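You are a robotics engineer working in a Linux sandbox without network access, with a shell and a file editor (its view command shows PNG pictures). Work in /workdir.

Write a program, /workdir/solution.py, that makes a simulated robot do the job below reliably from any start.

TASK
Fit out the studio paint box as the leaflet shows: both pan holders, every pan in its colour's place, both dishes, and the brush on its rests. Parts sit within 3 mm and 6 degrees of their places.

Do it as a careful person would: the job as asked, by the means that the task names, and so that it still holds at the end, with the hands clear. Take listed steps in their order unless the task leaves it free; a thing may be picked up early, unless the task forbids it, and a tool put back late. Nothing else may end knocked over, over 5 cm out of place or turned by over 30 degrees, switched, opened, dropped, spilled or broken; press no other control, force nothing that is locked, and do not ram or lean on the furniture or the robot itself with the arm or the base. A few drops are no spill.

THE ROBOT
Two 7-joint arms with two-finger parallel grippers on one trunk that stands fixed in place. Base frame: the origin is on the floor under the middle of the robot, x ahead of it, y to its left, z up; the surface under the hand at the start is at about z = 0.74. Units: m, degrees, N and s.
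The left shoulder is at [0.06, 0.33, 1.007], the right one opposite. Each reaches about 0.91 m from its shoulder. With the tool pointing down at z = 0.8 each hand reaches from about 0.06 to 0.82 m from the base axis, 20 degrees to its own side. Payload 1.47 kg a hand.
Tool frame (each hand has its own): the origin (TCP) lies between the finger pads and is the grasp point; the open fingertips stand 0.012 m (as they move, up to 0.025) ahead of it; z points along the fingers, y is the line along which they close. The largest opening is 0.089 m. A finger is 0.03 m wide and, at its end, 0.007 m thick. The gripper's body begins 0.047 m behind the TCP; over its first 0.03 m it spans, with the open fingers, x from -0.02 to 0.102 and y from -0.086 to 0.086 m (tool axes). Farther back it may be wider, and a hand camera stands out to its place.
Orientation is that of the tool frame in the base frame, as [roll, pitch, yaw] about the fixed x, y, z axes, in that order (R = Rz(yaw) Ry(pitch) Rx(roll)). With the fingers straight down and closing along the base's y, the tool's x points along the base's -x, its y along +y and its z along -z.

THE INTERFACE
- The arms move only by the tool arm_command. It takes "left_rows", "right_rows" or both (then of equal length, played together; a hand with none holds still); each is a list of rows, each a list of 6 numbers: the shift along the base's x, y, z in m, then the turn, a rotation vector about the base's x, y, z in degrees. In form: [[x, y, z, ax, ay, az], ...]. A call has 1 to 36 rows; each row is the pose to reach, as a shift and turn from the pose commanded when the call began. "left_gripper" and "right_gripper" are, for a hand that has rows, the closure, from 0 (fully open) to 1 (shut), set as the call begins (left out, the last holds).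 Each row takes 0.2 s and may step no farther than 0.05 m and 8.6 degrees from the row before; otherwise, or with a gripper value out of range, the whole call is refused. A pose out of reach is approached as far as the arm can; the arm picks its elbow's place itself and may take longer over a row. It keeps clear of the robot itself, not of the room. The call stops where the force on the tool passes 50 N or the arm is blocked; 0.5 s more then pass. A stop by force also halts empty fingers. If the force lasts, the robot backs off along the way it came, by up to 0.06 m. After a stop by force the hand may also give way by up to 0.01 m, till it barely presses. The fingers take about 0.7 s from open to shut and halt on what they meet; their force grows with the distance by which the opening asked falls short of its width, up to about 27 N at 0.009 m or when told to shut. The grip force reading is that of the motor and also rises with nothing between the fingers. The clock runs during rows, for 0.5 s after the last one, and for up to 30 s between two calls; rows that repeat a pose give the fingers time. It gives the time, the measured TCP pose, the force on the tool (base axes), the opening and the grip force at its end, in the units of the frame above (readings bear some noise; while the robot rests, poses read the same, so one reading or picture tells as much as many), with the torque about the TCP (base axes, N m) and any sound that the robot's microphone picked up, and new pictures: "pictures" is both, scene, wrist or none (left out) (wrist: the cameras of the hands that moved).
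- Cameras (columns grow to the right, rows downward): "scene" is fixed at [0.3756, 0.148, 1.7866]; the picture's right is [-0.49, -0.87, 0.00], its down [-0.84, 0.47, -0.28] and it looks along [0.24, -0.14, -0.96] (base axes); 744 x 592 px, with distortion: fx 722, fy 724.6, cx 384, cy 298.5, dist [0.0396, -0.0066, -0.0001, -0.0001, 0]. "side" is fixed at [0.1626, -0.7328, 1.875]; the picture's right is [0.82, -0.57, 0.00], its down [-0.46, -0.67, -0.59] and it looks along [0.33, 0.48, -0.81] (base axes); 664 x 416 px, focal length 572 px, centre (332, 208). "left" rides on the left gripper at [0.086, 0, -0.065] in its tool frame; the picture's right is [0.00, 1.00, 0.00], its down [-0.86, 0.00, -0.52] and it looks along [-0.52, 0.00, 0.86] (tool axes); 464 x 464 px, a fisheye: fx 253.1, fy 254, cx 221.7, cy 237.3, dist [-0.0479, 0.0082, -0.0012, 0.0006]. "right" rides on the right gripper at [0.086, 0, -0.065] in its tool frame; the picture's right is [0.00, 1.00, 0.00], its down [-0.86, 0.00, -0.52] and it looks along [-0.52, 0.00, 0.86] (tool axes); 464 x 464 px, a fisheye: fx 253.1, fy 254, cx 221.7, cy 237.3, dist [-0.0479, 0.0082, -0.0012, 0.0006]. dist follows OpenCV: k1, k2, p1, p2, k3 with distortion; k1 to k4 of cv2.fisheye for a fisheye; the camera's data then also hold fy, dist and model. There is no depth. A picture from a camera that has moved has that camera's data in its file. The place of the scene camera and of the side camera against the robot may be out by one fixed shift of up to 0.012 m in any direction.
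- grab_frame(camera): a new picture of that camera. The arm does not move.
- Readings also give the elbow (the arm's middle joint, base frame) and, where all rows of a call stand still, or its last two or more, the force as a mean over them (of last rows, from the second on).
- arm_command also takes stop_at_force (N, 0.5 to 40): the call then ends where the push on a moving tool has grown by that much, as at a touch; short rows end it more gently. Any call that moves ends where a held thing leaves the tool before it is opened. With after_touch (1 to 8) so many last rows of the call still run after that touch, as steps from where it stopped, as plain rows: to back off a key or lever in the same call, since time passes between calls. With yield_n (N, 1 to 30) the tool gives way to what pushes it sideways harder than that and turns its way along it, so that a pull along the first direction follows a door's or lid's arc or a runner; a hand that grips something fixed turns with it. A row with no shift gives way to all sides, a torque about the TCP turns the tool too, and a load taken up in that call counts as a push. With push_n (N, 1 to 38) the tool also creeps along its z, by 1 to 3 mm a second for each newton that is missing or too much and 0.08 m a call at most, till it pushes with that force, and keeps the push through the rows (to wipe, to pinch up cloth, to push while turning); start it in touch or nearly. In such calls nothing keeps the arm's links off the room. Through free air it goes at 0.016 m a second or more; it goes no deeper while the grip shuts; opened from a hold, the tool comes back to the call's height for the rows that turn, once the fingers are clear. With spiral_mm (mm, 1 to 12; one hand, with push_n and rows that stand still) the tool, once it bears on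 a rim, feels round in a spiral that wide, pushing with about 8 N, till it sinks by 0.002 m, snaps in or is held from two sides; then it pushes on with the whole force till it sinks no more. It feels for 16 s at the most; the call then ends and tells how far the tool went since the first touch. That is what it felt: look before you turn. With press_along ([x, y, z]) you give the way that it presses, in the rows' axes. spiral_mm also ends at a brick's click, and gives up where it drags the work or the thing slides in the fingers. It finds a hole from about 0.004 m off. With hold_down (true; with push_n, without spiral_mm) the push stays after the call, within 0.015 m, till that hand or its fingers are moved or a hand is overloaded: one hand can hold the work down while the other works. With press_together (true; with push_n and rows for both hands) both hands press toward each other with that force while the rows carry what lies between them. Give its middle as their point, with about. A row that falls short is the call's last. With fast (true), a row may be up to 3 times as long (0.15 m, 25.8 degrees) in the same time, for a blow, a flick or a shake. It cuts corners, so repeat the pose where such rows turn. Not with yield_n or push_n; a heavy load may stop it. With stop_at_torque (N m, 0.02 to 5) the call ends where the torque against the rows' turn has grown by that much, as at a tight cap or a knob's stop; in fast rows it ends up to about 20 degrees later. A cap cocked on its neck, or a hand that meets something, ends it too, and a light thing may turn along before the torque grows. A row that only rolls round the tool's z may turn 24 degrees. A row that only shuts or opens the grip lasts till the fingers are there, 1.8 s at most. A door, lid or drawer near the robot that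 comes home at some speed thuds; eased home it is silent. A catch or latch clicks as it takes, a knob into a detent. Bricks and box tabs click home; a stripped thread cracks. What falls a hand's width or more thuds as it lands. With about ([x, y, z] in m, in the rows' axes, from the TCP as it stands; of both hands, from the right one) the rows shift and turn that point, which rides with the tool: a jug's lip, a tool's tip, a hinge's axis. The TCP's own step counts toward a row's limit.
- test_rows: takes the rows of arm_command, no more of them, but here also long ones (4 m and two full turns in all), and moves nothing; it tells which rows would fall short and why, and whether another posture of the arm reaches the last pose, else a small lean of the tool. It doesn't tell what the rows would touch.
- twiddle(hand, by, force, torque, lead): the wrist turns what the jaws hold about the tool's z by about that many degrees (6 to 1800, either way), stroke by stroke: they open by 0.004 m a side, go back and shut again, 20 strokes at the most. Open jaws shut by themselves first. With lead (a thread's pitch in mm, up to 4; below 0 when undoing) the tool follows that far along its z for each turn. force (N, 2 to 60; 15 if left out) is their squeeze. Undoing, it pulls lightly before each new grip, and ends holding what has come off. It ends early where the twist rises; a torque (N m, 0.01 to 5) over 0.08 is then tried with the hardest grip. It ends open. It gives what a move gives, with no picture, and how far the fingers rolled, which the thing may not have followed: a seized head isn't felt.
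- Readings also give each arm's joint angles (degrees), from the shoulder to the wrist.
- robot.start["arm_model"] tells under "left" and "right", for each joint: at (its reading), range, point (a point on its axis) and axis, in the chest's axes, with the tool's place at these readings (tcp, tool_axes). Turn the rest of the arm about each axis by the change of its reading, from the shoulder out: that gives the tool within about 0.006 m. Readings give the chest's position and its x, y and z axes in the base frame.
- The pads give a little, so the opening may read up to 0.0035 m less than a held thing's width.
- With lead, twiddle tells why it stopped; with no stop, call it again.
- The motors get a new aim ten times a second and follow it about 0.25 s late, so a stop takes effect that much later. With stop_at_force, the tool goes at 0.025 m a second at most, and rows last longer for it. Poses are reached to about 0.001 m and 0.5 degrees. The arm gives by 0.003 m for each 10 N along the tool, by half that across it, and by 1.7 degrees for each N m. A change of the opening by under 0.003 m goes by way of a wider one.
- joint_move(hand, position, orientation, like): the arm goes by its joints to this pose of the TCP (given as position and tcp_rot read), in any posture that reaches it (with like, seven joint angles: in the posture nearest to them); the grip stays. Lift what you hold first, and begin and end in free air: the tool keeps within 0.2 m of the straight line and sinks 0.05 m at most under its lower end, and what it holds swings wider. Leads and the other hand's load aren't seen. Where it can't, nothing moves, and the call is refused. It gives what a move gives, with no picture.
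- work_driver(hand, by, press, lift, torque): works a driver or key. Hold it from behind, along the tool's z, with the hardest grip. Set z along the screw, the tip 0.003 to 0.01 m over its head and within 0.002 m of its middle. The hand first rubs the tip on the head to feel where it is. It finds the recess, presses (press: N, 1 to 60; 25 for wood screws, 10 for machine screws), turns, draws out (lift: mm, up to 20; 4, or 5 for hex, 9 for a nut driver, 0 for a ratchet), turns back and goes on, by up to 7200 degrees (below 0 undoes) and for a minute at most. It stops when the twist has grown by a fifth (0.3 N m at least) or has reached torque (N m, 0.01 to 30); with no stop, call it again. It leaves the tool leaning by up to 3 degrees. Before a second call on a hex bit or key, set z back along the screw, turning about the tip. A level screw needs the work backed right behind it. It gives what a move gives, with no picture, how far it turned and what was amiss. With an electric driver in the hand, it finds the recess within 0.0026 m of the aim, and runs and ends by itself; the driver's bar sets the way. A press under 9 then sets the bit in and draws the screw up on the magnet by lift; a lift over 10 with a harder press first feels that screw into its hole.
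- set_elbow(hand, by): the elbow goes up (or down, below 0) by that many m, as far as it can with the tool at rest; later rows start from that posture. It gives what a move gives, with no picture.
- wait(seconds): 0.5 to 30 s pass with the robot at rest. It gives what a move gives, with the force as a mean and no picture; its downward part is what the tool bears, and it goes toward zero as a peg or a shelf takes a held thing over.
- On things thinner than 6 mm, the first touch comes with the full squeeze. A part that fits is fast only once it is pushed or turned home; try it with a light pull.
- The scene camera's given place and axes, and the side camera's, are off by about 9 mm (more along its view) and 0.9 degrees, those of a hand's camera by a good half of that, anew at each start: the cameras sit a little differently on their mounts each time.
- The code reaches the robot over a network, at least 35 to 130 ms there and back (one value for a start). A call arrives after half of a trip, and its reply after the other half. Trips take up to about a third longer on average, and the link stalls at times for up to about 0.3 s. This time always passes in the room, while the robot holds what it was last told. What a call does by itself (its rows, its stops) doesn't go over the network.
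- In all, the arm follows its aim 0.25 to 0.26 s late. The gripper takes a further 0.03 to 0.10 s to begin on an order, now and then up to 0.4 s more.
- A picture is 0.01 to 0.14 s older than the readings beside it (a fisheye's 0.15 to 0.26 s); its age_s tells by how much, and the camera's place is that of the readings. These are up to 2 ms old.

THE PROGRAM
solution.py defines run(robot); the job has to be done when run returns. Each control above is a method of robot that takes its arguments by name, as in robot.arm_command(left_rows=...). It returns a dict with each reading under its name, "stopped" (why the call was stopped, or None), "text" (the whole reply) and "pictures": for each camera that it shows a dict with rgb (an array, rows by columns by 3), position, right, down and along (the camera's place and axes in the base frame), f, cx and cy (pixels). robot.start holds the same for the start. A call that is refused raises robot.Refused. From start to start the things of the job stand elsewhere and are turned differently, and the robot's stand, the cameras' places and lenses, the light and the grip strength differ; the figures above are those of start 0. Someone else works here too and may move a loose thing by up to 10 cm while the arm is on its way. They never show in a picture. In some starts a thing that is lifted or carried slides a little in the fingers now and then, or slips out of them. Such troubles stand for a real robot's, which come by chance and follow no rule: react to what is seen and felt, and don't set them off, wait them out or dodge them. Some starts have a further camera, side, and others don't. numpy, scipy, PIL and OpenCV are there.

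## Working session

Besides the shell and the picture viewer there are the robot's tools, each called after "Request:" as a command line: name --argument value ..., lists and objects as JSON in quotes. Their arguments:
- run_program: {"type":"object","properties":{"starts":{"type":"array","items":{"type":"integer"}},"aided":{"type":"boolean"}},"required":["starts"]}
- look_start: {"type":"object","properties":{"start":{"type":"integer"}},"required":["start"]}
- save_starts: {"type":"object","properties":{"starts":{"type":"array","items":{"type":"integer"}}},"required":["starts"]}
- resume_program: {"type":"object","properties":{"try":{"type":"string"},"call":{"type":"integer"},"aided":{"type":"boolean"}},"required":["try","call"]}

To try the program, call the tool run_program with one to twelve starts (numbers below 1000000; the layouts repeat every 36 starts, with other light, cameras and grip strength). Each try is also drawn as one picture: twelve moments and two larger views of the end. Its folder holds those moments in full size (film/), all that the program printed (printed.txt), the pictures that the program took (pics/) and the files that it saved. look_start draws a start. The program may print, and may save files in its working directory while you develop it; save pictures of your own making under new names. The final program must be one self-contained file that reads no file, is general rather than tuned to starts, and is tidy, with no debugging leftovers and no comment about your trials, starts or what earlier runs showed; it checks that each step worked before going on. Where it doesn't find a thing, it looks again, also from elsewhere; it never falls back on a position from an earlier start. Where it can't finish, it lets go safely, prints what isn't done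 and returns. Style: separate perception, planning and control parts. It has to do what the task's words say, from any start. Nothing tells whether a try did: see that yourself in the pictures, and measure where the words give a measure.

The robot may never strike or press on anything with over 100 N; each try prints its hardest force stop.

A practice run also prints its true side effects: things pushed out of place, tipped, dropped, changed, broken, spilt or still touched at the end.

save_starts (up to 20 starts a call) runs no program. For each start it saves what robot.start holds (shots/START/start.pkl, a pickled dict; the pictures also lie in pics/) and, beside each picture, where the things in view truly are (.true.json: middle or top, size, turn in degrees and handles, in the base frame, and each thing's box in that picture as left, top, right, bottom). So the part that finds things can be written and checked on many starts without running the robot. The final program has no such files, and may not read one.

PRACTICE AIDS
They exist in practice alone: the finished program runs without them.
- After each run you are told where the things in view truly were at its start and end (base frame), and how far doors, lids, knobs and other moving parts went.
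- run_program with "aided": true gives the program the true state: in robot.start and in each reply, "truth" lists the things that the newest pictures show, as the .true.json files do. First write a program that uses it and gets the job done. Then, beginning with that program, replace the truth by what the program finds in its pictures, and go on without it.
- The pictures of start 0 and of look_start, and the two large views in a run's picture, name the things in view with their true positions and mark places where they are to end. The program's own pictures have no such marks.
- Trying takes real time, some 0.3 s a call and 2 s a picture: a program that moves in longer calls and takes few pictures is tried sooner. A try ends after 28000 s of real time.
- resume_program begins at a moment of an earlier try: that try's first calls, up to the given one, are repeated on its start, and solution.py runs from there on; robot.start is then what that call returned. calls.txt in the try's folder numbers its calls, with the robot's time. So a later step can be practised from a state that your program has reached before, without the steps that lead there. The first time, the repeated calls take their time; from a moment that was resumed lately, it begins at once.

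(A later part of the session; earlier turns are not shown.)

```bash
cd /workdir && cat src/00_head.py src/10_hand.py src/12_shapes.py src/30_reach.py
```

```text
"""Fit out the studio paint box as its leaflet shows.

The file has five parts: the known shapes, perception (pictures to poses), planning (poses to
grasps and paths), control (paths to robot calls) and the job itself. Lengths are in metres and
angles in degrees; a pose is a 4 x 4 matrix, or a stack of them.
"""
import functools
import itertools
from collections import Counter
from collections.abc import Sequence
from contextlib import suppress
from dataclasses import dataclass, field, replace

import cv2
import numpy as np
from scipy.optimize import linear_sum_assignment
from scipy.spatial.transform import Rotation

MM = 1e-3
UP = np.array([0.0, 0.0, 1.0])
SIDES = ("left", "right")
HOVER = 43 * MM


# ----------------------------------------------------------------------------------------------
# Geometry
# ----------------------------------------------------------------------------------------------

def unit(v):
    v = np.asarray(v, float)
    return v / (np.linalg.norm(v, axis=-1, keepdims=True) + 1e-12)


def dot(a, b):
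    return np.sum(a * b, axis=-1)


def wrap(angle, period=360.0):
    return (angle + period / 2) % period - period / 2


def pose(position=(0, 0, 0), turn=(0, 0, 0)):
    """The pose with this position and this rotation vector; both may be stacked."""
    position, turn = np.broadcast_arrays(np.asarray(position, float), np.asarray(turn, float))
    out = np.zeros(position.shape[:-1] + (4, 4))
    matrices = Rotation.from_rotvec(np.radians(turn).reshape(-1, 3)).as_matrix()
    out[..., :3, :3] = matrices.reshape(turn.shape + (3,))
    out[..., :3, 3] = position
    out[..., 3, 3] = 1
    return out


def spin(axis, angle):
    """A turn about the x, y or z axis (0, 1, 2)."""
    return pose(turn=np.multiply.outer(angle, np.eye(3)[axis]))


def level(x, y, z, yaw=0.0):
    return pose(np.stack(np.broadcast_arrays(x, y, z), -1), np.multiply.outer(yaw, UP))


def inverse(frame):
    return np.linalg.inv(frame)


def origin(frame):
    return frame[..., :3, 3]


def turn_of(frame):
    """The rotation vector of a pose."""
    vectors = Rotation.from_matrix(frame[..., :3, :3].reshape(-1, 3, 3)).as_rotvec()
    return np.degrees(vectors).reshape(frame.shape[:-2] + (3,))


def yaw_of(frame):
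    return np.degrees(np.arctan2(frame[..., 1, 0], frame[..., 0, 0]))


def lean_of(frame):
    """How far a pose's z axis is from upright."""
    return np.degrees(np.arccos(np.clip(frame[..., 2, 2], -1, 1)))


def rotate(frame, vectors):
    return vectors @ np.swapaxes(frame[..., :3, :3], -1, -2)


def transform(frame, points):
    return rotate(frame, points) + frame[..., None, :3, 3]


def nudge(frame, shift=(0, 0, 0), turn=(0, 0, 0)):
    """A pose shifted, and turned about its own origin, along the base's axes."""
    out = pose(turn=turn) @ frame
    position = origin(frame) + np.asarray(shift, float)
    out = np.broadcast_to(out, np.broadcast_shapes(out.shape, position.shape[:-1] + (4, 4))).copy()
    out[..., :3, 3] = position
    return out


def above(frame, height=HOVER):
    return nudge(frame, np.multiply.outer(height, UP))


def step_between(a, b):
    """The shift and the turn that nudge the pose a to b."""
    return origin(b) - origin(a), turn_of(b @ inverse(a))


def turn_between(a, b):
    """The shortest rotation vector that takes the unit vector a to b."""
    axis = np.cross(a, b)
    return unit(axis) * np.degrees(np.arctan2(np.linalg.norm(axis, axis=-1), dot(a, b)))[..., None]


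def grid(*values):
    """One flat array per argument, together running through every combination."""
    return [g.ravel() for g in np.meshgrid(*values, indexing="ij")]


CORNERS = np.array(list(itertools.product((-1.0, 1.0), repeat=3)))


class Solids:
    """A set of oriented blocks, for tests of clearance and of sight."""

    def __init__(self, frames=(), halves=()):
        self.frames = np.asarray(frames, float).reshape(-1, 4, 4)
        self.halves = np.asarray(halves, float).reshape(-1, 3)

    @classmethod
    def spanning(cls, *spans):
        """Blocks along the axes, each given as x0, x1, y0, y1, z0, z1 in mm."""
        spans = np.array(spans, float).reshape(-1, 3, 2) * MM
        return cls(pose(spans.mean(2)), np.ptp(spans, axis=2) / 2)

    @classmethod
    def join(cls, sets):
        sets = [cls()] + list(sets)
        return cls(np.concatenate([s.frames for s in sets]), np.concatenate([s.halves for s in sets]))

    def __len__(self):
        return len(self.halves)

    def __getitem__(self, index):
        return Solids(self.frames[index], self.halves[index])

    def at(self, frame):
        return Solids(frame @ self.frames, self.halves)

    def grown(self, margin):
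        return Solids(self.frames, np.maximum(self.halves + margin, 1e-5))

    def corners(self):
        return transform(self.frames, CORNERS * self.halves[:, None])

    def _local(self, points):
        return (points[..., None, :, :] - origin(self.frames)[:, None]) @ self.frames[:, :3, :3]

    def distances(self, points):
        """From each block (rows) to each point (columns)."""
        outside = np.abs(self._local(np.reshape(points, (-1, 3)))) - self.halves[:, None]
        return np.linalg.norm(np.maximum(outside, 0), axis=-1)

    def near(self, points, radius):
        return self[self.distances(points).min(1, initial=np.inf) < radius]

    def _entries(self, starts, ends):
        """For each line, the share of its length at which it first enters a block."""
        start = self._local(starts)
        span = self._local(ends) - start + 1e-12
        a, b = (-self.halves[:, None] - start) / span, (self.halves[:, None] - start) / span
        enter, leave = np.minimum(a, b).max(-1), np.maximum(a, b).min(-1)
        return np.where((enter < leave) & (leave > 0), enter, np.inf).min(0, initial=np.inf)

    def hide(self, eye, points):
        """Which points lie behind or inside a block, seen from the eye."""
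        return self._entries(eye[None], points) < 1

    def top(self, points):
        """The height of the highest block over or under each point."""
        ground = np.reshape(points, (-1, 3)) * [1, 1, 0]
        return 2 - self._entries(ground + 2 * UP, ground + UP)

    def clearance(self, movers, frames, limit=20 * MM):
        """The least gap to the blocks `movers` at each of these poses (below 0: overlap)."""
        placed = (frames.reshape(-1, 1, 4, 4) @ movers.frames).reshape(-1, 4, 4)
        halves = np.tile(movers.halves, (len(placed) // len(movers), 1))
        close = self.distances(origin(placed)) < np.linalg.norm(halves, axis=1) + limit
        i, j = np.nonzero(close)
        gaps = np.full(len(placed), limit)
        np.minimum.at(gaps, j, block_gaps(self.frames[i], self.halves[i], placed[j], halves[j]))
        return gaps.reshape(frames.shape[:-2] + (len(movers),)).min(-1)


def block_gaps(frames_a, halves_a, frames_b, halves_b):
    """The widest gap along any separating axis, for pairs of blocks."""
    to_a = np.swapaxes(frames_a[:, :3, :3], 1, 2)
    turn = to_a @ frames_b[:, :3, :3]
    shift = (to_a @ (origin(frames_b) - origin(frames_a))[..., None])[..., 0]
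    own, other = np.broadcast_to(np.eye(3), turn.shape), np.swapaxes(turn, 1, 2)
    crossed = np.cross(own[:, :, None], other[:, None]).reshape(-1, 9, 3)
    axes = np.concatenate([own, other, crossed], 1)
    length = np.linalg.norm(axes, axis=2)
    gaps = (np.abs(dot(axes, shift[:, None])) - dot(np.abs(axes), halves_a[:, None])
            - dot(np.abs(axes @ turn), halves_b[:, None]))
    return np.where(length > 0.05, gaps / np.maximum(length, 0.05), -np.inf).max(1, initial=-np.inf)


# ----------------------------------------------------------------------------------------------
# Known shapes: the hand
# ----------------------------------------------------------------------------------------------

OPENINGS = np.array([0, 17.9, 30.5, 44.5, 62, 89]) * MM
CLOSURES = np.array([1, 0.8, 0.65, 0.5, 0.3, 0])
TIP_REACHES = np.array([24.4, 25.5, 25.0, 23.6, 20.6, 12.5]) * MM
PAD_HALF_WIDTH = 15 * MM

HAND_BODY = Solids.spanning((-25, 25, -55, 55, -90, -47), (-38, 38, -55, 55, -140, -90),
                            (-58, -32, -17, 17, -125, -78), (-48, 48, -48, 48, -270, -140))
HAND_CAMERA = Solids.spanning((72, 110, -17, 17, -100, -61), (20, 80, -25, 25, -105, -68))


def closure_for(opening):
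    return float(np.interp(opening, OPENINGS, CLOSURES))


def tip_reach(opening):
    """How far the fingertips stand ahead of the TCP."""
    return np.interp(opening, OPENINGS, TIP_REACHES)


def finger_solids(opening, widest=None):
    """Both fingers in the tool frame; with `widest`, the room they sweep in opening to that."""
    widest = opening if widest is None else widest
    inner, outer = opening / MM / 2, widest / MM / 2
    tip = max(tip_reach(opening), tip_reach(widest)) / MM
    finger = [(-15, 15, inner, outer + 7, tip - 40, tip), (-8, 8, inner, outer + 13.5, tip - 40, tip - 7),
              (-13, 13, inner, outer + 30, tip - 53, tip - 38),
              (-13, 13, inner, min(outer + 52, 86), tip - 75, tip - 50)]
    return Solids.spanning(*finger, *[(x0, x1, -y1, -y0, z0, z1) for x0, x1, y0, y1, z0, z1 in finger])


# ----------------------------------------------------------------------------------------------
# Known shapes: the kit and its surroundings (drawn in mm)
# ----------------------------------------------------------------------------------------------

@dataclass(eq=False)
class Edges:
    """Short straight pieces of a shape's edges.

    Each has two ends, the normals of the faces on its left and right, and a sign: 1 if the left
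    face looks lighter than what lies beyond the edge, -1 if darker, 0 if it may be either.
    `channels` mixes the colours in which that is judged. The edges of a `turned` shape are its
    outline, which faces the eye from any side of its x axis.
    """
    ends: np.ndarray
    faces: np.ndarray
    signs: np.ndarray
    channels: np.ndarray = field(default_factory=lambda: np.eye(3, dtype=np.float32))
    turned: bool = False

    def join(self, *others):
        return replace(self, **{key: np.concatenate([getattr(edges, key) for edges in (self, *others)])
                                for key in ("ends", "faces", "signs")})

    @classmethod
    def outline(cls, corners, z, sign=0, hole=False):
        """The border of a face that looks up; its corners run anticlockwise."""
        points = np.c_[corners[::-1] if hole else corners, np.full(len(corners), z)] * MM
        ends = np.stack([points, np.roll(points, -1, 0)], 1)
        walls = np.cross(unit(ends[:, 1] - ends[:, 0]), UP)
        return cls(ends, np.stack([np.broadcast_to(UP, walls.shape), walls], 1), np.full(len(ends), sign))

    @classmethod
    def block(cls, size):
        ends, faces = [], []
        for a, b in itertools.combinations(CORNERS, 2):
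            if np.sum(a != b) == 1:
                ends.append(np.array([a, b]) * size / 2 * MM)
                faces.append(np.diag(a)[a == b])
        return cls(np.array(ends), np.array(faces), np.zeros(len(ends)))

    def at(self, frame):
        return replace(self, ends=transform(frame, self.ends), faces=rotate(frame, self.faces))

    def split(self, length):
        """The same edges in pieces of about this length."""
        counts = np.maximum(np.round(np.linalg.norm(self.ends[:, 1] - self.ends[:, 0], axis=1) / length), 1)
        index = np.repeat(np.arange(len(counts)), counts.astype(int))
        shares = np.concatenate([np.c_[np.arange(n), np.arange(n) + 1] / n for n in counts])[..., None]
        ends = self.ends[index, :1] * (1 - shares) + self.ends[index, 1:] * shares
        return replace(self, ends=ends, faces=self.faces[index], signs=self.signs[index])

    def facing(self, frames, eye):
        """The poses at which to draw these edges for an eye."""
        if not self.turned:
            return frames
        sight = ((eye - origin(frames))[..., None, :] @ frames[..., :3, :3])[..., 0, :]
        return frames @ spin(0, np.degrees(np.arctan2(-sight[..., 1], sight[..., 2])))


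def rectangle(length, width, x=0.0, y=0.0):
    return np.array([[-1, -1], [1, -1], [1, 1], [-1, 1]]) * [length / 2, width / 2] + [x, y]


def circle(radius, x=0.0, y=0.0, count=20):
    angles = np.arange(count) * 2 * np.pi / count
    return np.c_[np.cos(angles), np.sin(angles)] * radius * (1 + 3.3 / count ** 2) + [x, y]


@dataclass(eq=False)
class Shape:
    """What is known of a kind of thing.

    `size` is that of its main body, centred on its origin. It looks the same after a turn by `period`.
    """
    name: str
    size: np.ndarray
    edges: Edges
    solids: Solids
    period: float = 180.0

    def __post_init__(self):
        self.size = np.array(self.size) * MM


@functools.cache
def pan_outlines(shape):
    """The corners of a pan's faces toward +x, +y and +z, and of the paint in the last."""
    half, outlines = shape.size / 2, []
    for axis, inset in ((0, 0), (1, 0), (2, 0), (2, PAN_RIM)):
        others = [(axis + 1) % 3, (axis + 2) % 3]
        outlines.append(np.full((4, 3), half[axis], np.float32))
        outlines[-1][:, others] = rectangle(*2 * (half[others] - inset))
    return np.array(outlines)


def pan_shape(name, width, length):
    paint = Edges.outline(rectangle(width - 2 * PAN_RIM / MM, length - 2 * PAN_RIM / MM), 5.05, sign=-1)
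    return Shape(name, (width, length, 10), paint,
                 Solids.spanning((-width / 2, width / 2, -length / 2, length / 2, -5, 5)))


def pocket_places(count):
    return (np.arange(count) - (count - 1) / 2) * 186 / count


def holder_shape(name, pan, count):
    pocket, width = pan.size[:2] / MM + 1.6, pan.size[1] / MM + 8
    edges = Edges.join(Edges.outline(rectangle(200, width), 4, sign=1),
                       *[Edges.outline(rectangle(*pocket, x), 4, sign=1, hole=True) for x in pocket_places(count)])
    solids = Solids.spanning((-100, 100, -width / 2, width / 2, -4, 4),
                             (-100, -97, -8, 8, 4, 18), (97, 100, -8, 8, 4, 18))
    return Shape(name, (200, width, 8), edges.split(25 * MM), solids)


def dish_shape():
    edges = Edges.join(Edges.outline(circle(27), 9.5, sign=1), Edges.outline(circle(23.5), 10.5, sign=1, hole=True))
    bands = Solids.join([Solids.spanning((-27, 27, -7.3, 7.3, 2, 11), (-22, 22, -6, 6, -11, 2)).at(spin(2, angle))
                         for angle in range(0, 180, 30)])
    return Shape("dish", (54, 54, 22), edges, bands, period=1.0)


def brush_shape():
    """Its outline, and the rims of the handle's end and of the ferrule where they show against something else."""
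    lengths, radii = np.array([-47.5, -15, 27, 35, 39.5, 50.5]), np.array([4.4, 4.9, 4.9, 3.2, 3.5, 0.4])
    sides = Edges.outline(np.r_[np.c_[lengths, -radii], np.c_[lengths, radii][::-1]], 0, sign=1)
    rims = [Edges(np.array([[[x, y, z], [x, -y, z]]]) * MM, unit([[normal, normal]]), np.ones(1)) for x, y, z, normal
            in ((-48.5, 2.5, 3.6, (1, 0, 0.4)), (-48.5, 2.5, -3.6, (-1, 0, 0)), (35, -2, 2.8, (0, 0, 1)))]
    edges = Edges.join(Edges(sides.ends[:-1], sides.faces[:-1], sides.signs[:-1]), *rims)
    edges = replace(edges, channels=np.array([[1], [0], [-1]], np.float32), turned=True).split(10 * MM)
    return Shape("brush", (96, 10, 10), edges, Solids.spanning((-49, 51, -5, 5, -5, 5)), period=360.0)


def rest_solids(y=0.0, z=0.0):
    """The two forks that bear the brush, standing at this height."""
    forks = [(x - 3, x + 3, y0, y1, z, z + height) for x in (-22, 22)
             for y0, y1, height in ((y - 8.5, y + 8.5, 6), (y - 8.5, y - 5.5, 12), (y + 5.5, y + 8.5, 12))]
    return Solids.spanning(*forks)


def box_shape():
    """The origin is the middle of the top face."""
    hollows = [rectangle(202, 40, 0, 56), rectangle(202, 29, 0, 5), circle(23, -83, -50), circle(23, 83, -50)]
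    edges = Edges.join(Edges.outline(rectangle(232, 168), 0),
                       *[Edges.outline(h, 0, sign=1, hole=True) for h in hollows])
    solids = Solids.join([Solids.spanning((-116, 116, -84, 84, -18, 0)), rest_solids(-50)])
    return Shape("box", (232, 168, 18), edges.split(16 * MM), solids)


def leaflet_shape():
    """The origin is the middle of the lower edge; the board leans away along y."""
    edges = Edges.join(*[Edges.outline(rectangle(x1 - x0, y1 - y0, (x0 + x1) / 2, (y0 + y1) / 2), 0, sign=-1)
                         for x0, x1, y0, y1 in LEAFLET_PANELS])
    board_and_prop = Solids.spanning((-211, 211, 6, 306, -8, 0), (-135, 135, 6, 306, -175, 0)).at(LEAFLET_SLOPE)
    foot_and_wall = Solids.spanning((-211, 211, 5, 200, 0, 5), (-2000, 2000, 205, 230, 0, 1000))
    solids = Solids.join([board_and_prop, foot_and_wall])
    return Shape("leaflet", (420, 297, 0), edges.split(20 * MM).at(LEAFLET_SLOPE), solids)


HOLLOW = 4 * MM
PAN_RIM = 1.3 * MM
LEAFLET_SLOPE = spin(0, 60)
LEAFLET_PANELS = ((57, 194.3, 21.3, 120.3), (-94, 43, 33.7, 120.3))
LEAFLET_PLAN_MIDDLE, LEAFLET_PLAN_SCALE = np.array([125.7, 70.8]), 0.592
LEAFLET_SHADE = 0.78

FULL_PAN, HALF_PAN = pan_shape("full pan", 19, 30), pan_shape("half pan", 16, 19)
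FULL_HOLDER, HALF_HOLDER = holder_shape("full pan holder", FULL_PAN, 7), holder_shape("half pan holder", HALF_PAN, 8)
DISH, BRUSH, BOX, LEAFLET = dish_shape(), brush_shape(), box_shape(), leaflet_shape()
MAT = Shape("mat", (230, 230, 9), Edges.block(np.array([230, 230, 9])).split(20 * MM),
            Solids.spanning((-115, 115, -115, 115, -4.5, 4.5)))
STRIP = Shape("strip", (8, 86, 10), Edges.block(np.array([8, 86, 10])).split(20 * MM),
              Solids.spanning((-4, 4, -43, 43, -5, 5)))
CRADLE = Shape("cradle", (50, 17, 12), Edges.join(*[Edges.outline(rectangle(6, 17, x), 10) for x in (-22, 22)]),
               rest_solids())
PANS, HOLDERS = (FULL_PAN, HALF_PAN), (FULL_HOLDER, HALF_HOLDER)
LIES = ((0, 0, 0), (0, 90, 0), (90, 0, 0), (0, -90, 0), (-90, 0, 0), (0, 180, 0))


@dataclass
class Row:
    """A holder, the pans that it takes, and where its slot lies across the box (mm)."""
    holder: Shape
    pan: Shape
    count: int
    y: float


ROWS = (Row(FULL_HOLDER, FULL_PAN, 7, 56), Row(HALF_HOLDER, HALF_PAN, 8, 5))


@dataclass(eq=False)
class Place:
    """Where a part belongs, in the box's frame; a pan's place also has its pocket's number and its holder's place."""
    name: str
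    shape: Shape
    frame: np.ndarray
    step: int
    pocket: int = None
    within: "Place" = None


def kit_places():
    """Every part's place, with the leaflet's step that fills it."""
    places = []
    for step, row in enumerate(ROWS, 3):
        slot = Place(row.holder.name, row.holder, pose(np.array([0, row.y, 0]) * MM), 2)
        places += [slot] + [Place(f"{row.pan.name} {n + 1}", row.pan, pose(np.array([x, row.y, 5]) * MM), step, n, slot)
                            for n, x in enumerate(pocket_places(row.count))]
    places += [Place(f"dish {n}", DISH, pose(np.array([x, -50, 7]) * MM), 5) for n, x in ((1, -83), (2, 83))]
    places.append(Place("brush", BRUSH, pose(np.array([0.6, -50, 11]) * MM), 5))
    return sorted(places, key=lambda place: place.step)


PLACES = kit_places()


@dataclass(eq=False)
class Thing:
    """A shape at a pose. A part that sits where it belongs has that `seat`; a pan has the `tint` that was seen."""
    shape: Shape
    frame: np.ndarray
    quality: float = 1.0
    tint: np.ndarray = None
    seat: Place = None
    inspected: bool = False

    @property
    def position(self):
        return origin(self.frame)

    @property
    def solids(self):
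        return self.shape.solids.at(self.frame)

    @property
    def upright(self):
        return lean_of(self.frame) < 1

    def unseat(self):
        """It may no longer sit in its place, and needs a closer look."""
        self.seat, self.inspected, self.quality = None, False, 0.5


# ----------------------------------------------------------------------------------------------
# Planning: what the arms can reach
# ----------------------------------------------------------------------------------------------

def tool_pose(position, yaw, tilt=0.0):
    """Fingers down; yaw 0 has the camera on the robot's side, and a tilt over 0 raises it."""
    return pose(position) @ spin(2, yaw) @ spin(1, 180.0 + np.asarray(tilt))


class Reach:
    """One arm with its elbow up: which tool poses suit it, and how it turns between them."""

    STRETCH_MARGIN = 10 * MM
    NEAREST_WRIST = 0.2
    LEAST_BEND = 14.0
    MOST_TWIST = 138.0
    TRUNK_MARGIN = 0.19
    MOST_CROSSING = 0.28

    def __init__(self, model, chest):
        points, axes = np.array(model["point"]) + chest, np.array(model["axis"])
        along = np.array(model["tool_axes"])[2]
        self.shoulder, self.outward = points[1], np.sign(points[1, 1])
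        self.upper = np.linalg.norm(points[3] - points[1])
        self.fore = np.linalg.norm(points[5] - points[3])
        self.skew = np.arccos(abs(unit(points[5] - points[3]) @ axes[4]))
        to_tool = model["tcp"] + chest - points[5]
        self.length = to_tool @ along
        self.offset = np.linalg.norm(to_tool - self.length * along)
        self.signs = np.sign(axes[0][2]), -np.sign(axes[6] @ along)

    def bearing(self, position):
        d = position - self.shoulder
        return np.degrees(np.arctan2(d[..., 1], d[..., 0]))

    def posture(self, tools):
        """The wrist's place and distance from the shoulder, its bend, and the last joint's twist."""
        along = tools[..., :3, 2]
        back = origin(tools) - self.length * along
        forearm = unit((origin(tools) - self.shoulder) * [1, 1, 0]) + UP * 0.5
        for _ in range(5):
            outward = unit(forearm - along * dot(forearm, along)[..., None])
            wrist = back - self.offset * outward
            d = wrist - self.shoulder
            span = np.linalg.norm(d, axis=-1)
            cosine = (span ** 2 + self.fore ** 2 - self.upper ** 2) / (2 * span * self.fore)
            slope = np.arcsin(d[..., 2] / span) - np.arccos(np.clip(cosine, -1, 1)) - self.skew
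            forearm = unit(d * [1, 1, 0]) * np.cos(slope)[..., None] + UP * np.sin(slope)[..., None]
        bend = np.degrees(np.arccos(np.clip(dot(forearm, along), -1, 1)))
        upward = unit(d * [1, 1, 0]) * -np.sin(slope)[..., None] + UP * np.cos(slope)[..., None]
        bend = np.where(dot(along, upward) < 0, bend, -bend)
        x = tools[..., :3, 0]
        twist = np.degrees(np.arctan2(dot(np.cross(x, outward), along), dot(x, outward)))
        return wrist, span, bend, twist

    def slack(self, tools):
        """How far poses keep from each of the arm's limits; 1 is ample."""
        wrist, span, bend, twist = self.posture(tools)
        return np.stack([(self.upper + self.fore - self.STRETCH_MARGIN - span) / 0.015,
                         (span - self.NEAREST_WRIST) / 0.04,
                         (bend - self.LEAST_BEND) / 12,
                         (self.MOST_TWIST - np.abs(twist)) / 30,
                         (wrist[..., 2] - tools[..., 2, 3] - 0.07) / 0.04,
                         (tools[..., 0, 3] - self.TRUNK_MARGIN) / 0.04,
                         (tools[..., 1, 3] * self.outward + self.MOST_CROSSING) / 0.05])

    def strain(self, tools):
        """0 for an easy pose, about 1 near a limit, and infinite where the margin to one is used up."""
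        slack = self.slack(tools)
        strain = np.sum(np.maximum(1 - slack, 0) ** 2 + 8 * np.maximum(-slack, 0), 0)
        return np.where(slack.min(0) < -0.4, np.inf, strain)

    def _coordinates(self, tool):
        tilt = turn_between(-UP, tool[:3, 2])
        yaw = yaw_of(pose(turn=-tilt) @ tool)
        return np.r_[origin(tool), tilt, wrap(yaw - self.bearing(origin(tool)))]

    def between(self, start, goal):
        """Closely spaced poses on a straight line, turning the way that the last joint allows."""
        a, b = self._coordinates(start), self._coordinates(goal)
        count = 2 + int(max(np.linalg.norm(b[:3] - a[:3]) / 0.008, np.abs(b[3:] - a[3:]).max() / 3))
        c = np.linspace(a, b, count)
        yaw = c[:, 6] + self.bearing(c[:, :3]) + 180
        return nudge(tool_pose(c[:, :3], yaw), turn=c[:, 3:6])

    def joints_like(self, tool):
        """Rough joint angles of the elbow-up posture at a pose."""
        _, _, bend, twist = self.posture(tool)
        return [float(v) for v in (self.signs[0] * self.bearing(origin(tool)), 0, 0, 110, 0, bend,
                                   self.signs[1] * twist)]
```

```bash
cd /workdir && cat src/32_grips.py src/34_plan.py src/40_control.py
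```

```text
# ----------------------------------------------------------------------------------------------
# Planning: grips
# ----------------------------------------------------------------------------------------------

@dataclass
class Handling:
    """How a shape may be held (mm and degrees).

    The fingers close along its y axis turned by one of `jaws`, and lean about that line by one of
    `pitches`. Their tips pass its middle by one of `depths`, one of `offsets` aside. `area` is the
    contact that makes a firm hold, of which a grip needs the share `least`. A `skew` is a turn away
    from square that the pads undo in closing.
    """
    jaws: tuple
    pitches: Sequence
    offsets: Sequence
    depths: tuple
    area: float
    least: float = 0.35
    skews: tuple = ()
    rolls: tuple = (0,)


PAN_HANDLING = Handling((0, 90), range(0, 360, 6), range(-12, 13, 3), (-6, -4.5, -3, -1.5, 0, 1.5, 3), 80,
                        skews=tuple(skew for a in (12, -12, 24, -24, 36, -36) for skew in ((0, 0, a), (a * 0.7, 0, 0))))
ROLLED = tuple((roll, 0, 0) for roll in (4, -4, 8, -8, 12, -12))
HOLDER_HANDLING = Handling((0,), range(1), range(-24, 25, 8), (-0.7, 0, 1, 2.5, 4), 140, least=0.6, skews=ROLLED)
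HANDLING = {FULL_PAN: PAN_HANDLING, HALF_PAN: PAN_HANDLING, FULL_HOLDER: HOLDER_HANDLING, HALF_HOLDER: HOLDER_HANDLING,
            DISH: Handling((0,), range(-50, 51, 5), (0, 6, -6), (-5, -2, 1, 4), 330, skews=ROLLED),
            BRUSH: Handling((0, 180), range(-20, 21, 10), (0, 2, -2, 8, -8, 16, -16, 24, -24), (1, 2.5, 4, 6), 270,
                            rolls=(0, 10, -10, 20, -20, 30, -30, 40, -40))}


def symmetries(shape):
    """The turns that leave a shape as it was, and their costs: the same side is best kept uppermost."""
    yaw, roll = grid(np.arange(0, 360, max(shape.period, 6)), HANDLING[shape].rolls)
    return spin(2, yaw) @ spin(0, roll), np.abs(roll) / 15


@dataclass(eq=False)
class Grips:
    """Grips of one width: the tool's poses in the shape's frame as it shuts and as it holds, and their costs."""
    width: float
    opening: float
    square: bool
    picks: np.ndarray
    holds: np.ndarray
    costs: np.ndarray

    @property
    def release(self):
        """The opening that lets go; it clears a holder, on whose edges the fingers could otherwise close."""
        return self.width + 14 * MM


@functools.cache
def grips_for(shape):
    """All sets of grips for a shape, the better ones first."""
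    way, sets = HANDLING[shape], []
    pitch, offset, depth = grid(way.pitches, way.offsets, way.depths)
    lean, tip = spin(1, 180.0 + pitch), pose(np.c_[offset, 0 * offset, depth] * MM)
    for jaw in way.jaws:
        length, width, height = np.abs(spin(2, jaw)[:3, :3]) @ shape.size
        u, w = grid((np.arange(40) - 19.5) / 40 * length, (np.arange(20) - 9.5) / 20 * height)
        face = transform(inverse(lean @ tip), np.c_[u, 0 * u, w])
        beside, tool = np.abs(face[..., 0]) < PAD_HALF_WIDTH, lean @ tip @ pose([0, 0, -tip_reach(width)])
        for skew in ((0, 0, 0),) + way.skews:
            covered = beside & (face[..., 2] < -np.radians(abs(skew[0])) * width / 2)
            firmness = covered.mean(1) * length * height / MM ** 2 / way.area
            lever = np.abs(covered @ u) / np.maximum(covered.sum(1), 1)
            costs = (0.1 + 3 * np.maximum(1 - firmness, 0) ** 2 + (lever / (12 * MM)) ** 2 + (offset / 30) ** 2
                     + depth / 100 + any(skew) * (1 + np.abs(skew) @ [0.12, 0, 0.07]))
            span, firm = np.abs(pose(turn=skew)[1, :3]) @ [length, width, height], firmness > way.least
            picks, holds = spin(2, jaw) @ pose(turn=skew) @ tool[firm], spin(2, jaw) @ tool[firm]
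            sets += [Grips(width, span + spare, not any(skew), picks, holds, costs[firm] + extra)
                     for spare, extra in ((14 * MM, 0), (6 * MM, 0.6)) if firm.any()]
    return sorted(sets, key=lambda grips: grips.costs.min())


def squared(held, hold):
    """A part's pose in the tool frame once the pads have lined it up as in `hold`, and centred it."""
    across = held[:3, :3] @ hold[:3, 1]
    return nudge(held, [0, -held[1, 3], 0], turn_between(across, np.array([0.0, 1.0, 0.0])))


# ----------------------------------------------------------------------------------------------
# Planning: transfers, routes and viewpoints
# ----------------------------------------------------------------------------------------------

PADDED_BODY = Solids.join([HAND_BODY, HAND_CAMERA]).grown(4 * MM)


def padded_hand(opening, widest=None):
    return Solids.join([finger_solids(opening, widest), PADDED_BODY])


@dataclass
class Transfer:
    """One pick and place. `pick` and `hold` are tool poses in the part's frame.

    `goal` is the part's pose when it is let go: in the frame of `place`, or of the base if there is none.
    """
    side: str
    part: Thing
    grips: Grips
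    pick: np.ndarray
    hold: np.ndarray
    goal: np.ndarray
    cost: float
    place: Place = None

    def holds(self, opening):
        """Whether shut fingers that stand this far apart have the part between them."""
        if self.grips.square:
            return -3.5 * MM < opening - self.grips.width < 2.5 * MM
        return min(self.part.shape.size[:2]) - 3.5 * MM < opening < self.grips.opening


class Planner:
    """Plans for both arms among these obstacles and floors; the first floor is the table.

    It shuns the tool poses of `failures`, at which a pick has gone wrong.
    """

    MOST_LEAN = 52.0
    WAYS_OFF = ((30, 0, 0), (50, 30, 0), (80, 80, 0), (120, 0, 0), (140, 140, 0), (0, 10, 50), (20, 40, 110))

    def __init__(self, reaches, floors, obstacles=Solids(), failures=()):
        self.reaches, self.floors, self.failures = reaches, floors, failures
        self.table = floors.corners()[0, :, 2].max()
        self.obstacles = Solids.join([floors.at(pose(-3 * MM * UP)), obstacles])

    def hover(self, tools):
        """Where the hand waits for these poses: straight above, or back along its fingers from under an overhang."""
        poses = np.array([tools, above(tools), nudge(tools, HOVER * tools[..., :3, 2] / tools[..., 2, 2:3])])
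        here, upward, backward = self.obstacles.clearance(PADDED_BODY, poses, 3.5 * MM)
        return np.where((upward < np.minimum(here, backward) - 1 * MM)[..., None, None], poses[2], poses[1])

    def _crowding(self, reach, hand, tools):
        """The cost of how close the hand comes to things on its straight way to these poses from its hover."""
        hovers = self.hover(tools)
        ways = nudge(tools, np.multiply.outer([0, 0.35, 0.7, 1], origin(hovers) - origin(tools)))
        gap = self.obstacles.clearance(hand, ways, 3.5 * MM).min(0)
        blocked = (gap < 0.2 * MM) | (self.floors.clearance(hand, tools, 1 * MM) < 0.7 * MM)
        return np.where(blocked | np.isinf(reach.strain(hovers)), np.inf, ((3.5 * MM - gap) / (3 * MM)) ** 2)

    def _wariness(self, tools):
        """The cost of putting the fingertips where they have failed before."""
        tip, cost = pose([0, 0, TIP_REACHES.max()]), 0.0
        for failed in self.failures:
            apart = np.linalg.norm(origin(tools @ tip) - origin(failed @ tip), axis=-1)
            askew = np.linalg.norm(np.cross(tools[..., :3, 1], failed[:3, 1]), axis=-1)
            cost += 2.5 * np.exp(-(apart / (10 * MM)) ** 2 - (askew / 0.5) ** 2)
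        return cost

    def _easiest(self, side, frames, costs, grips, hand):
        """For each grip, which of these poses of the part suits the arm best, and its cost."""
        reach, tools = self.reaches[side], frames[:, None] @ grips
        lean = 180 - lean_of(tools)
        lowest = (tools[..., 2, :3] @ hand.corners().reshape(-1, 3).T).min(-1) + tools[..., 2, 3]
        crossing = np.maximum(-tools[..., 1, 3] * reach.outward, 0)
        total = costs[:, None] + (lean / 35) ** 2 + (crossing / 0.25) ** 2 + self._wariness(tools)
        able = (lean < self.MOST_LEAN) & (lowest > self.table + 0.7 * MM)
        total[~able] = np.inf
        total[able] += np.maximum(reach.strain(tools[able]), reach.strain(above(tools[able])))
        rows, columns = np.argsort(total, 0)[:4], np.arange(len(grips))
        total, tools = total[rows, columns], tools[rows, columns]
        able = np.isfinite(total)
        if able.any():
            total[able] += self._crowding(reach, hand, tools[able])
        return rows[total.argmin(0), columns], total.min(0)

    def _transfer(self, part, goals, goal_costs, sets):
        """The cheapest way to bring a part to one of these poses, or None."""
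        turns, turn_costs = symmetries(part.shape)
        starts, best = part.frame @ turns, None
        for grips, side in itertools.product(sets, SIDES):
            lean = (180 - lean_of(starts[:, None] @ grips.picks)).min(0)
            least = np.where(lean < self.MOST_LEAN, grips.costs + (lean / 35) ** 2, np.inf)
            order = np.argsort(least)[:np.isfinite(least).sum()]
            for batch in np.array_split(order, len(order) // 40 + 1):
                if not len(batch) or best and least[batch[0]] > best.cost - 0.05:
                    break
                start, costs = self._easiest(side, starts, turn_costs, grips.picks[batch],
                                             padded_hand(grips.width, grips.opening))
                costs += grips.costs[batch]
                keep = costs < (best.cost if best else np.inf)
                batch, start, costs = batch[keep], start[keep], costs[keep]
                if not len(batch):
                    continue
                goal, more = self._easiest(side, goals, goal_costs, grips.holds[batch],
                                           padded_hand(grips.width, grips.release))
                n = np.argmin(costs + more)
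                if costs[n] + more[n] < (best.cost if best else np.inf):
                    turn = turns[start[n]]
                    best = Transfer(side, part, grips, turn @ grips.picks[batch[n]], turn @ grips.holds[batch[n]],
                                    goals[goal[n]] @ inverse(turn), costs[n] + more[n])
        return best

    def to_place(self, part, place, target):
        """Straight into its place: only for a part that lies level and can be gripped squarely."""
        if not part.upright:
            return None
        short = (1.2 if part.shape in HOLDERS else 0.2) * MM
        turns, costs = symmetries(part.shape)
        move = self._transfer(part, above(target @ turns, short), costs, [g for g in grips_for(part.shape) if g.square])
        return move and replace(move, goal=inverse(target) @ above(move.goal, -short), place=place)

    def _free_spots(self, shape, yaw):
        """Level poses on the open table that both arms reach easily, a few for each heading, and their costs."""
        x, y = grid(np.arange(0.31, 0.66, 0.03), np.arange(-0.36, 0.37, 0.03))
        things = self.obstacles[1:]
        spots, costs = [], []
        for turn in range(0, 360, 30 if shape is DISH else 90):
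            frames = level(x, y, self.table, yaw + turn)
            gap = things.clearance(shape.solids, above(frames, shape.size[2] / 2), 60 * MM)
            cost = ((60 * MM - gap) / (30 * MM)) ** 2 + ((x - 0.4) / 0.3) ** 2 + (y / 0.25) ** 2 + turn % 180 / 450
            best = [n for n in np.argsort(cost)[:2] if gap[n] > 15 * MM]
            spots.append(frames[best])
            costs.append(cost[best])
        costs = np.concatenate(costs)
        return np.concatenate(spots), costs - costs.min(initial=np.inf)

    def aside(self, part, yaw):
        """Onto the open table, right way up if that can be done, else on any side from which it can be righted."""
        spots, spot_costs = self._free_spots(part.shape, yaw)
        pan = part.shape in PANS
        for lies, most in ((LIES[:1], 30), (LIES[1:5], 12), (LIES[5:], 30))[:3 if pan else 1]:
            angles = most * np.array([0.5, -0.5, 1, -1])
            leans = [(0, 0, 0)] + [lean for a in angles for lean in ((a, 0, 0), (0, a, 0)) if pan]
            spot, lie, lean, drop = grid(range(len(spots)), range(len(lies)), range(len(leans)), [1.2, 3, 5.5])
            turns = pose(turn=np.array(leans)[lean]) @ pose(turn=np.array(lies)[lie])
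            goals = above(spots[spot] @ turns, depth_below(part.shape, turns) + drop * MM)
            costs = spot_costs[spot] + (np.abs(leans).sum(1)[lean] / 35) ** 2 + ((drop - 1.2) / 5) ** 2
            move = len(goals) and self._transfer(part, goals, costs, grips_for(part.shape))
            if move:
                return move
        return None

    def resting_spot(self, move, yaw):
        """Where on the open table a held part can be set down as it is, or None."""
        shape, grips = move.part.shape, move.grips
        spots, costs = self._free_spots(shape, yaw)
        if not len(spots):
            return None
        goals = above(spots, shape.size[2] / 2 + 1.2 * MM)
        best, cost = self._easiest(move.side, goals, costs, move.hold[None], padded_hand(grips.width, grips.release))
        return goals[best[0]] if np.isfinite(cost[0]) else None

    def route(self, side, start, goal, load):
        """A path on which the arm stays within its limits and `load`, in the tool frame, stays clear.

        It is the shortest that leaves as much room as there is at its ends, or else the widest.
        """
        reach = self.reaches[side]
        room = min(15 * MM, self.obstacles.clearance(load, np.array([start, goal])).min() - 1 * MM)
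        slack = min(-0.3, reach.slack(np.array([start, goal])).min() - 0.1)

        def drawn_off(tool, lift, back, out):
            inward = unit((reach.shoulder - origin(tool)) * [1, 1, 0])
            return nudge(tool, (lift * UP + back * inward + [0, out * reach.outward, 0]) * MM)

        detours = [[]] + [[drawn_off(start, *way), drawn_off(goal, *way)] for way in self.WAYS_OFF]
        middles = [np.array([0.48, share * reach.shoulder[1], self.table + 0.2]) for share in (0.4, 1.4)]
        detours += [[first, tool_pose(middle, 180 + reach.bearing(middle)), last]
                    for middle in middles for first, last in detours[1:]]
        best, widest = None, min(room, room / 3)
        for stops in detours:
            stops = [start] + stops + [goal]
            path = np.concatenate([reach.between(a, b) for a, b in zip(stops, stops[1:])])
            if reach.slack(path).min() > slack and (gap := self.obstacles.clearance(load, path).min()) >= widest:
                best, widest = path, gap
                if gap >= room:
                    break
        return best

    def viewpoint(self, side, mount, target, azimuth, slant, distance):
        """The tool pose from which a hand's camera sees a target most nearly as wished, and its cost.

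        The camera is to be at this distance, `slant` degrees from straight above toward `azimuth`.
        """
        reach = self.reaches[side]
        eye = target + (spin(2, azimuth) @ spin(1, slant))[:3, 2] * distance
        turn, tilt, back = grid(np.arange(-180, 180, 15), np.arange(-24, 37, 5), [0, 0.03, 0.06, 0.1])
        eyes = eye + back[:, None] * unit((reach.shoulder - eye) * [1, 1, 0])
        tools = tool_pose(eyes, 180 + azimuth + turn, tilt) @ pose(-origin(mount))
        sight = (tools @ mount)[:, :3, :3] @ [0, -0.26, 0.966]
        aside = np.linalg.norm(turn_between(sight, unit(target - eyes)), axis=1)
        costs = reach.strain(tools) + (aside / 16) ** 2 + np.abs(turn) / 100 + (back / 0.045) ** 2
        best = np.argsort(np.where(aside < 28, costs, np.inf))[:150]
        clear = (self.obstacles.clearance(padded_hand(OPENINGS[-2]), tools[best]) > 15 * MM) & (aside[best] < 28)
        n = best[clear.argmax()]
        return tools[n], costs[n] if clear.any() else np.inf


# ----------------------------------------------------------------------------------------------
# Control
# ----------------------------------------------------------------------------------------------

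class Trouble(Exception):
    """A step did not go as planned."""


class Arm:
    """Turns paths into calls for one arm, and keeps its newest readings.

    Rows count from the commanded pose, `aim`, round which the readings scatter by a mm or so;
    so it is carried from call to call and only drawn toward them.
    """

    ROW_SHIFT = 45 * MM
    ROW_TURN = 7.7
    MOST_ROWS = 30
    TOUCH = 3.0
    PUSH = 2.0

    def __init__(self, robot, side):
        self.robot, self.side = robot, side
        self._read(robot.start)
        self.aim = self.tool
        self.reach = Reach(robot.start["arm_model"][side], np.array(robot.start["chest position"]))
        self.camera = Camera(robot.start["pictures"][side], self.tool)

    def _read(self, reply):
        self.tool = pose(reply[self.side + "_position"])
        self.tool[:3, :3] = Rotation.from_euler("xyz", reply[self.side + "_tcp_rot"], degrees=True).as_matrix()
        self.opening = reply[self.side + "_gripper_width"]
        self.swivel = abs(reply[self.side + "_joint angles"][2])

    def _call(self, control, **arguments):
        try:
            reply = getattr(self.robot, control)(**arguments)
        except self.robot.Refused as refusal:
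            raise Trouble(f"the {self.side} arm refused a move: {refusal}") from None
        self._read(reply)
        return reply

    def _command(self, tools, opening=None, **options):
        options[self.side + "_rows"] = np.hstack(step_between(self.aim, np.asarray(tools))).tolist()
        if opening is not None:
            options[self.side + "_gripper"] = closure_for(opening)
        return self._call("arm_command", **options)

    def _settle(self, aim, share):
        """Take this as the commanded pose, drawn toward the reading by a share of their difference."""
        shift, turn = step_between(aim, self.tool)
        share = share if np.linalg.norm(shift) < 10 * MM else 1.0
        self.aim = nudge(aim, share * shift, share * turn)

    def height_over(self, tool):
        return self.tool[2, 3] - tool[2, 3]

    def _spaced(self, path, step):
        """Poses along a path, one a row, slowing down toward its end."""
        path = np.concatenate([[self.aim], path])
        shifts, turns = step_between(path[:-1], path[1:])
        rows = np.maximum(np.linalg.norm(shifts, axis=1) / step, np.linalg.norm(turns, axis=1) / self.ROW_TURN)
        along = np.r_[0, np.cumsum(rows + 1e-9)]
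        ease = min(0.4, along[-1] / 3)
        marks = np.r_[np.linspace(0, along[-1] - ease, int(along[-1] - ease) + 2)[1:], along[-1]]
        leg = np.clip(np.searchsorted(along, marks) - 1, 0, len(rows) - 1)
        share = ((marks - along[leg]) / np.diff(along)[leg])[:, None]
        return nudge(path[leg], shifts[leg] * share, turns[leg] * share)

    def follow(self, path, opening=None, look=False, step=ROW_SHIFT):
        """Go along closely spaced poses to the last one; with `look`, rest there and take a picture."""
        tools = self._spaced(path, step)
        tools = np.concatenate([tools] + [tools[-1:]] * 2 * look)
        parts = np.array_split(tools, (len(tools) - 1) // self.MOST_ROWS + 1)
        for part in parts:
            reply = self._command(part, opening, pictures="wrist" if look and part is parts[-1] else "none")
            self._settle(part[-1], 1.0 if reply["stopped"] else 0.2 * (part is parts[-1]))
            if reply["stopped"] or np.linalg.norm(origin(part[-1]) - origin(self.tool)) > 10 * MM:
                raise Trouble(f"the {self.side} hand stopped short ({reply['stopped'] or 'out of reach'})")
        return Picture(self.camera, reply["pictures"][self.side]["rgb"], self.tool, self.opening) if look else None

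    def swing(self, tool):
        """Go by the joints to the elbow-up posture at this pose."""
        angles = Rotation.from_matrix(tool[:3, :3]).as_euler("xyz", degrees=True)
        self._call("joint_move", hand=self.side, position=origin(tool).tolist(), orientation=angles.tolist(),
                   like=self.reach.joints_like(tool))
        self._settle(tool, 0.5)

    def lower(self, tool, step=8 * MM):
        """Go down to a pose on a straight line, unless something is touched first; true if it was."""
        tools = self._spaced([tool], step)
        touched = bool(self._command(tools, stop_at_force=self.TOUCH)["stopped"])
        if touched:
            tool = min(tools, key=lambda row: abs(self.height_over(row)))
            tool = above(tool, self.height_over(tool))
        self._settle(tool, 0.35)
        return touched

    def feel_down(self, tool, clear, past):
        """Go down until something is touched, gently from `clear` above a pose to `past` below it."""
        if not self.lower(above(tool, clear)):
            self.lower(above(tool, -past), step=2 * MM)

    def scrub(self, tool, width):
        """Bear down lightly and feel round a pose in a figure of eight, so that a held part finds its hollow."""
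        phase = np.arange(1, 17)[:, None] / 16 * 2 * np.pi
        shifts = width * (np.sin(2 * phase) * [1, 0, 0] + np.sin(phase) * [0, 1, 0])
        tools = nudge(above(tool, self.aim[2, 3] - tool[2, 3]), shifts, 0.35 * np.sin(3 * phase) * UP)
        self._command(tools, push_n=self.PUSH, press_along=(-UP).tolist())
        self._settle(above(tool, self.height_over(tool)), 0.2)

    def set_opening(self, opening):
        if self._command([self.aim], opening)["stopped"]:
            self.aim = self.tool
```

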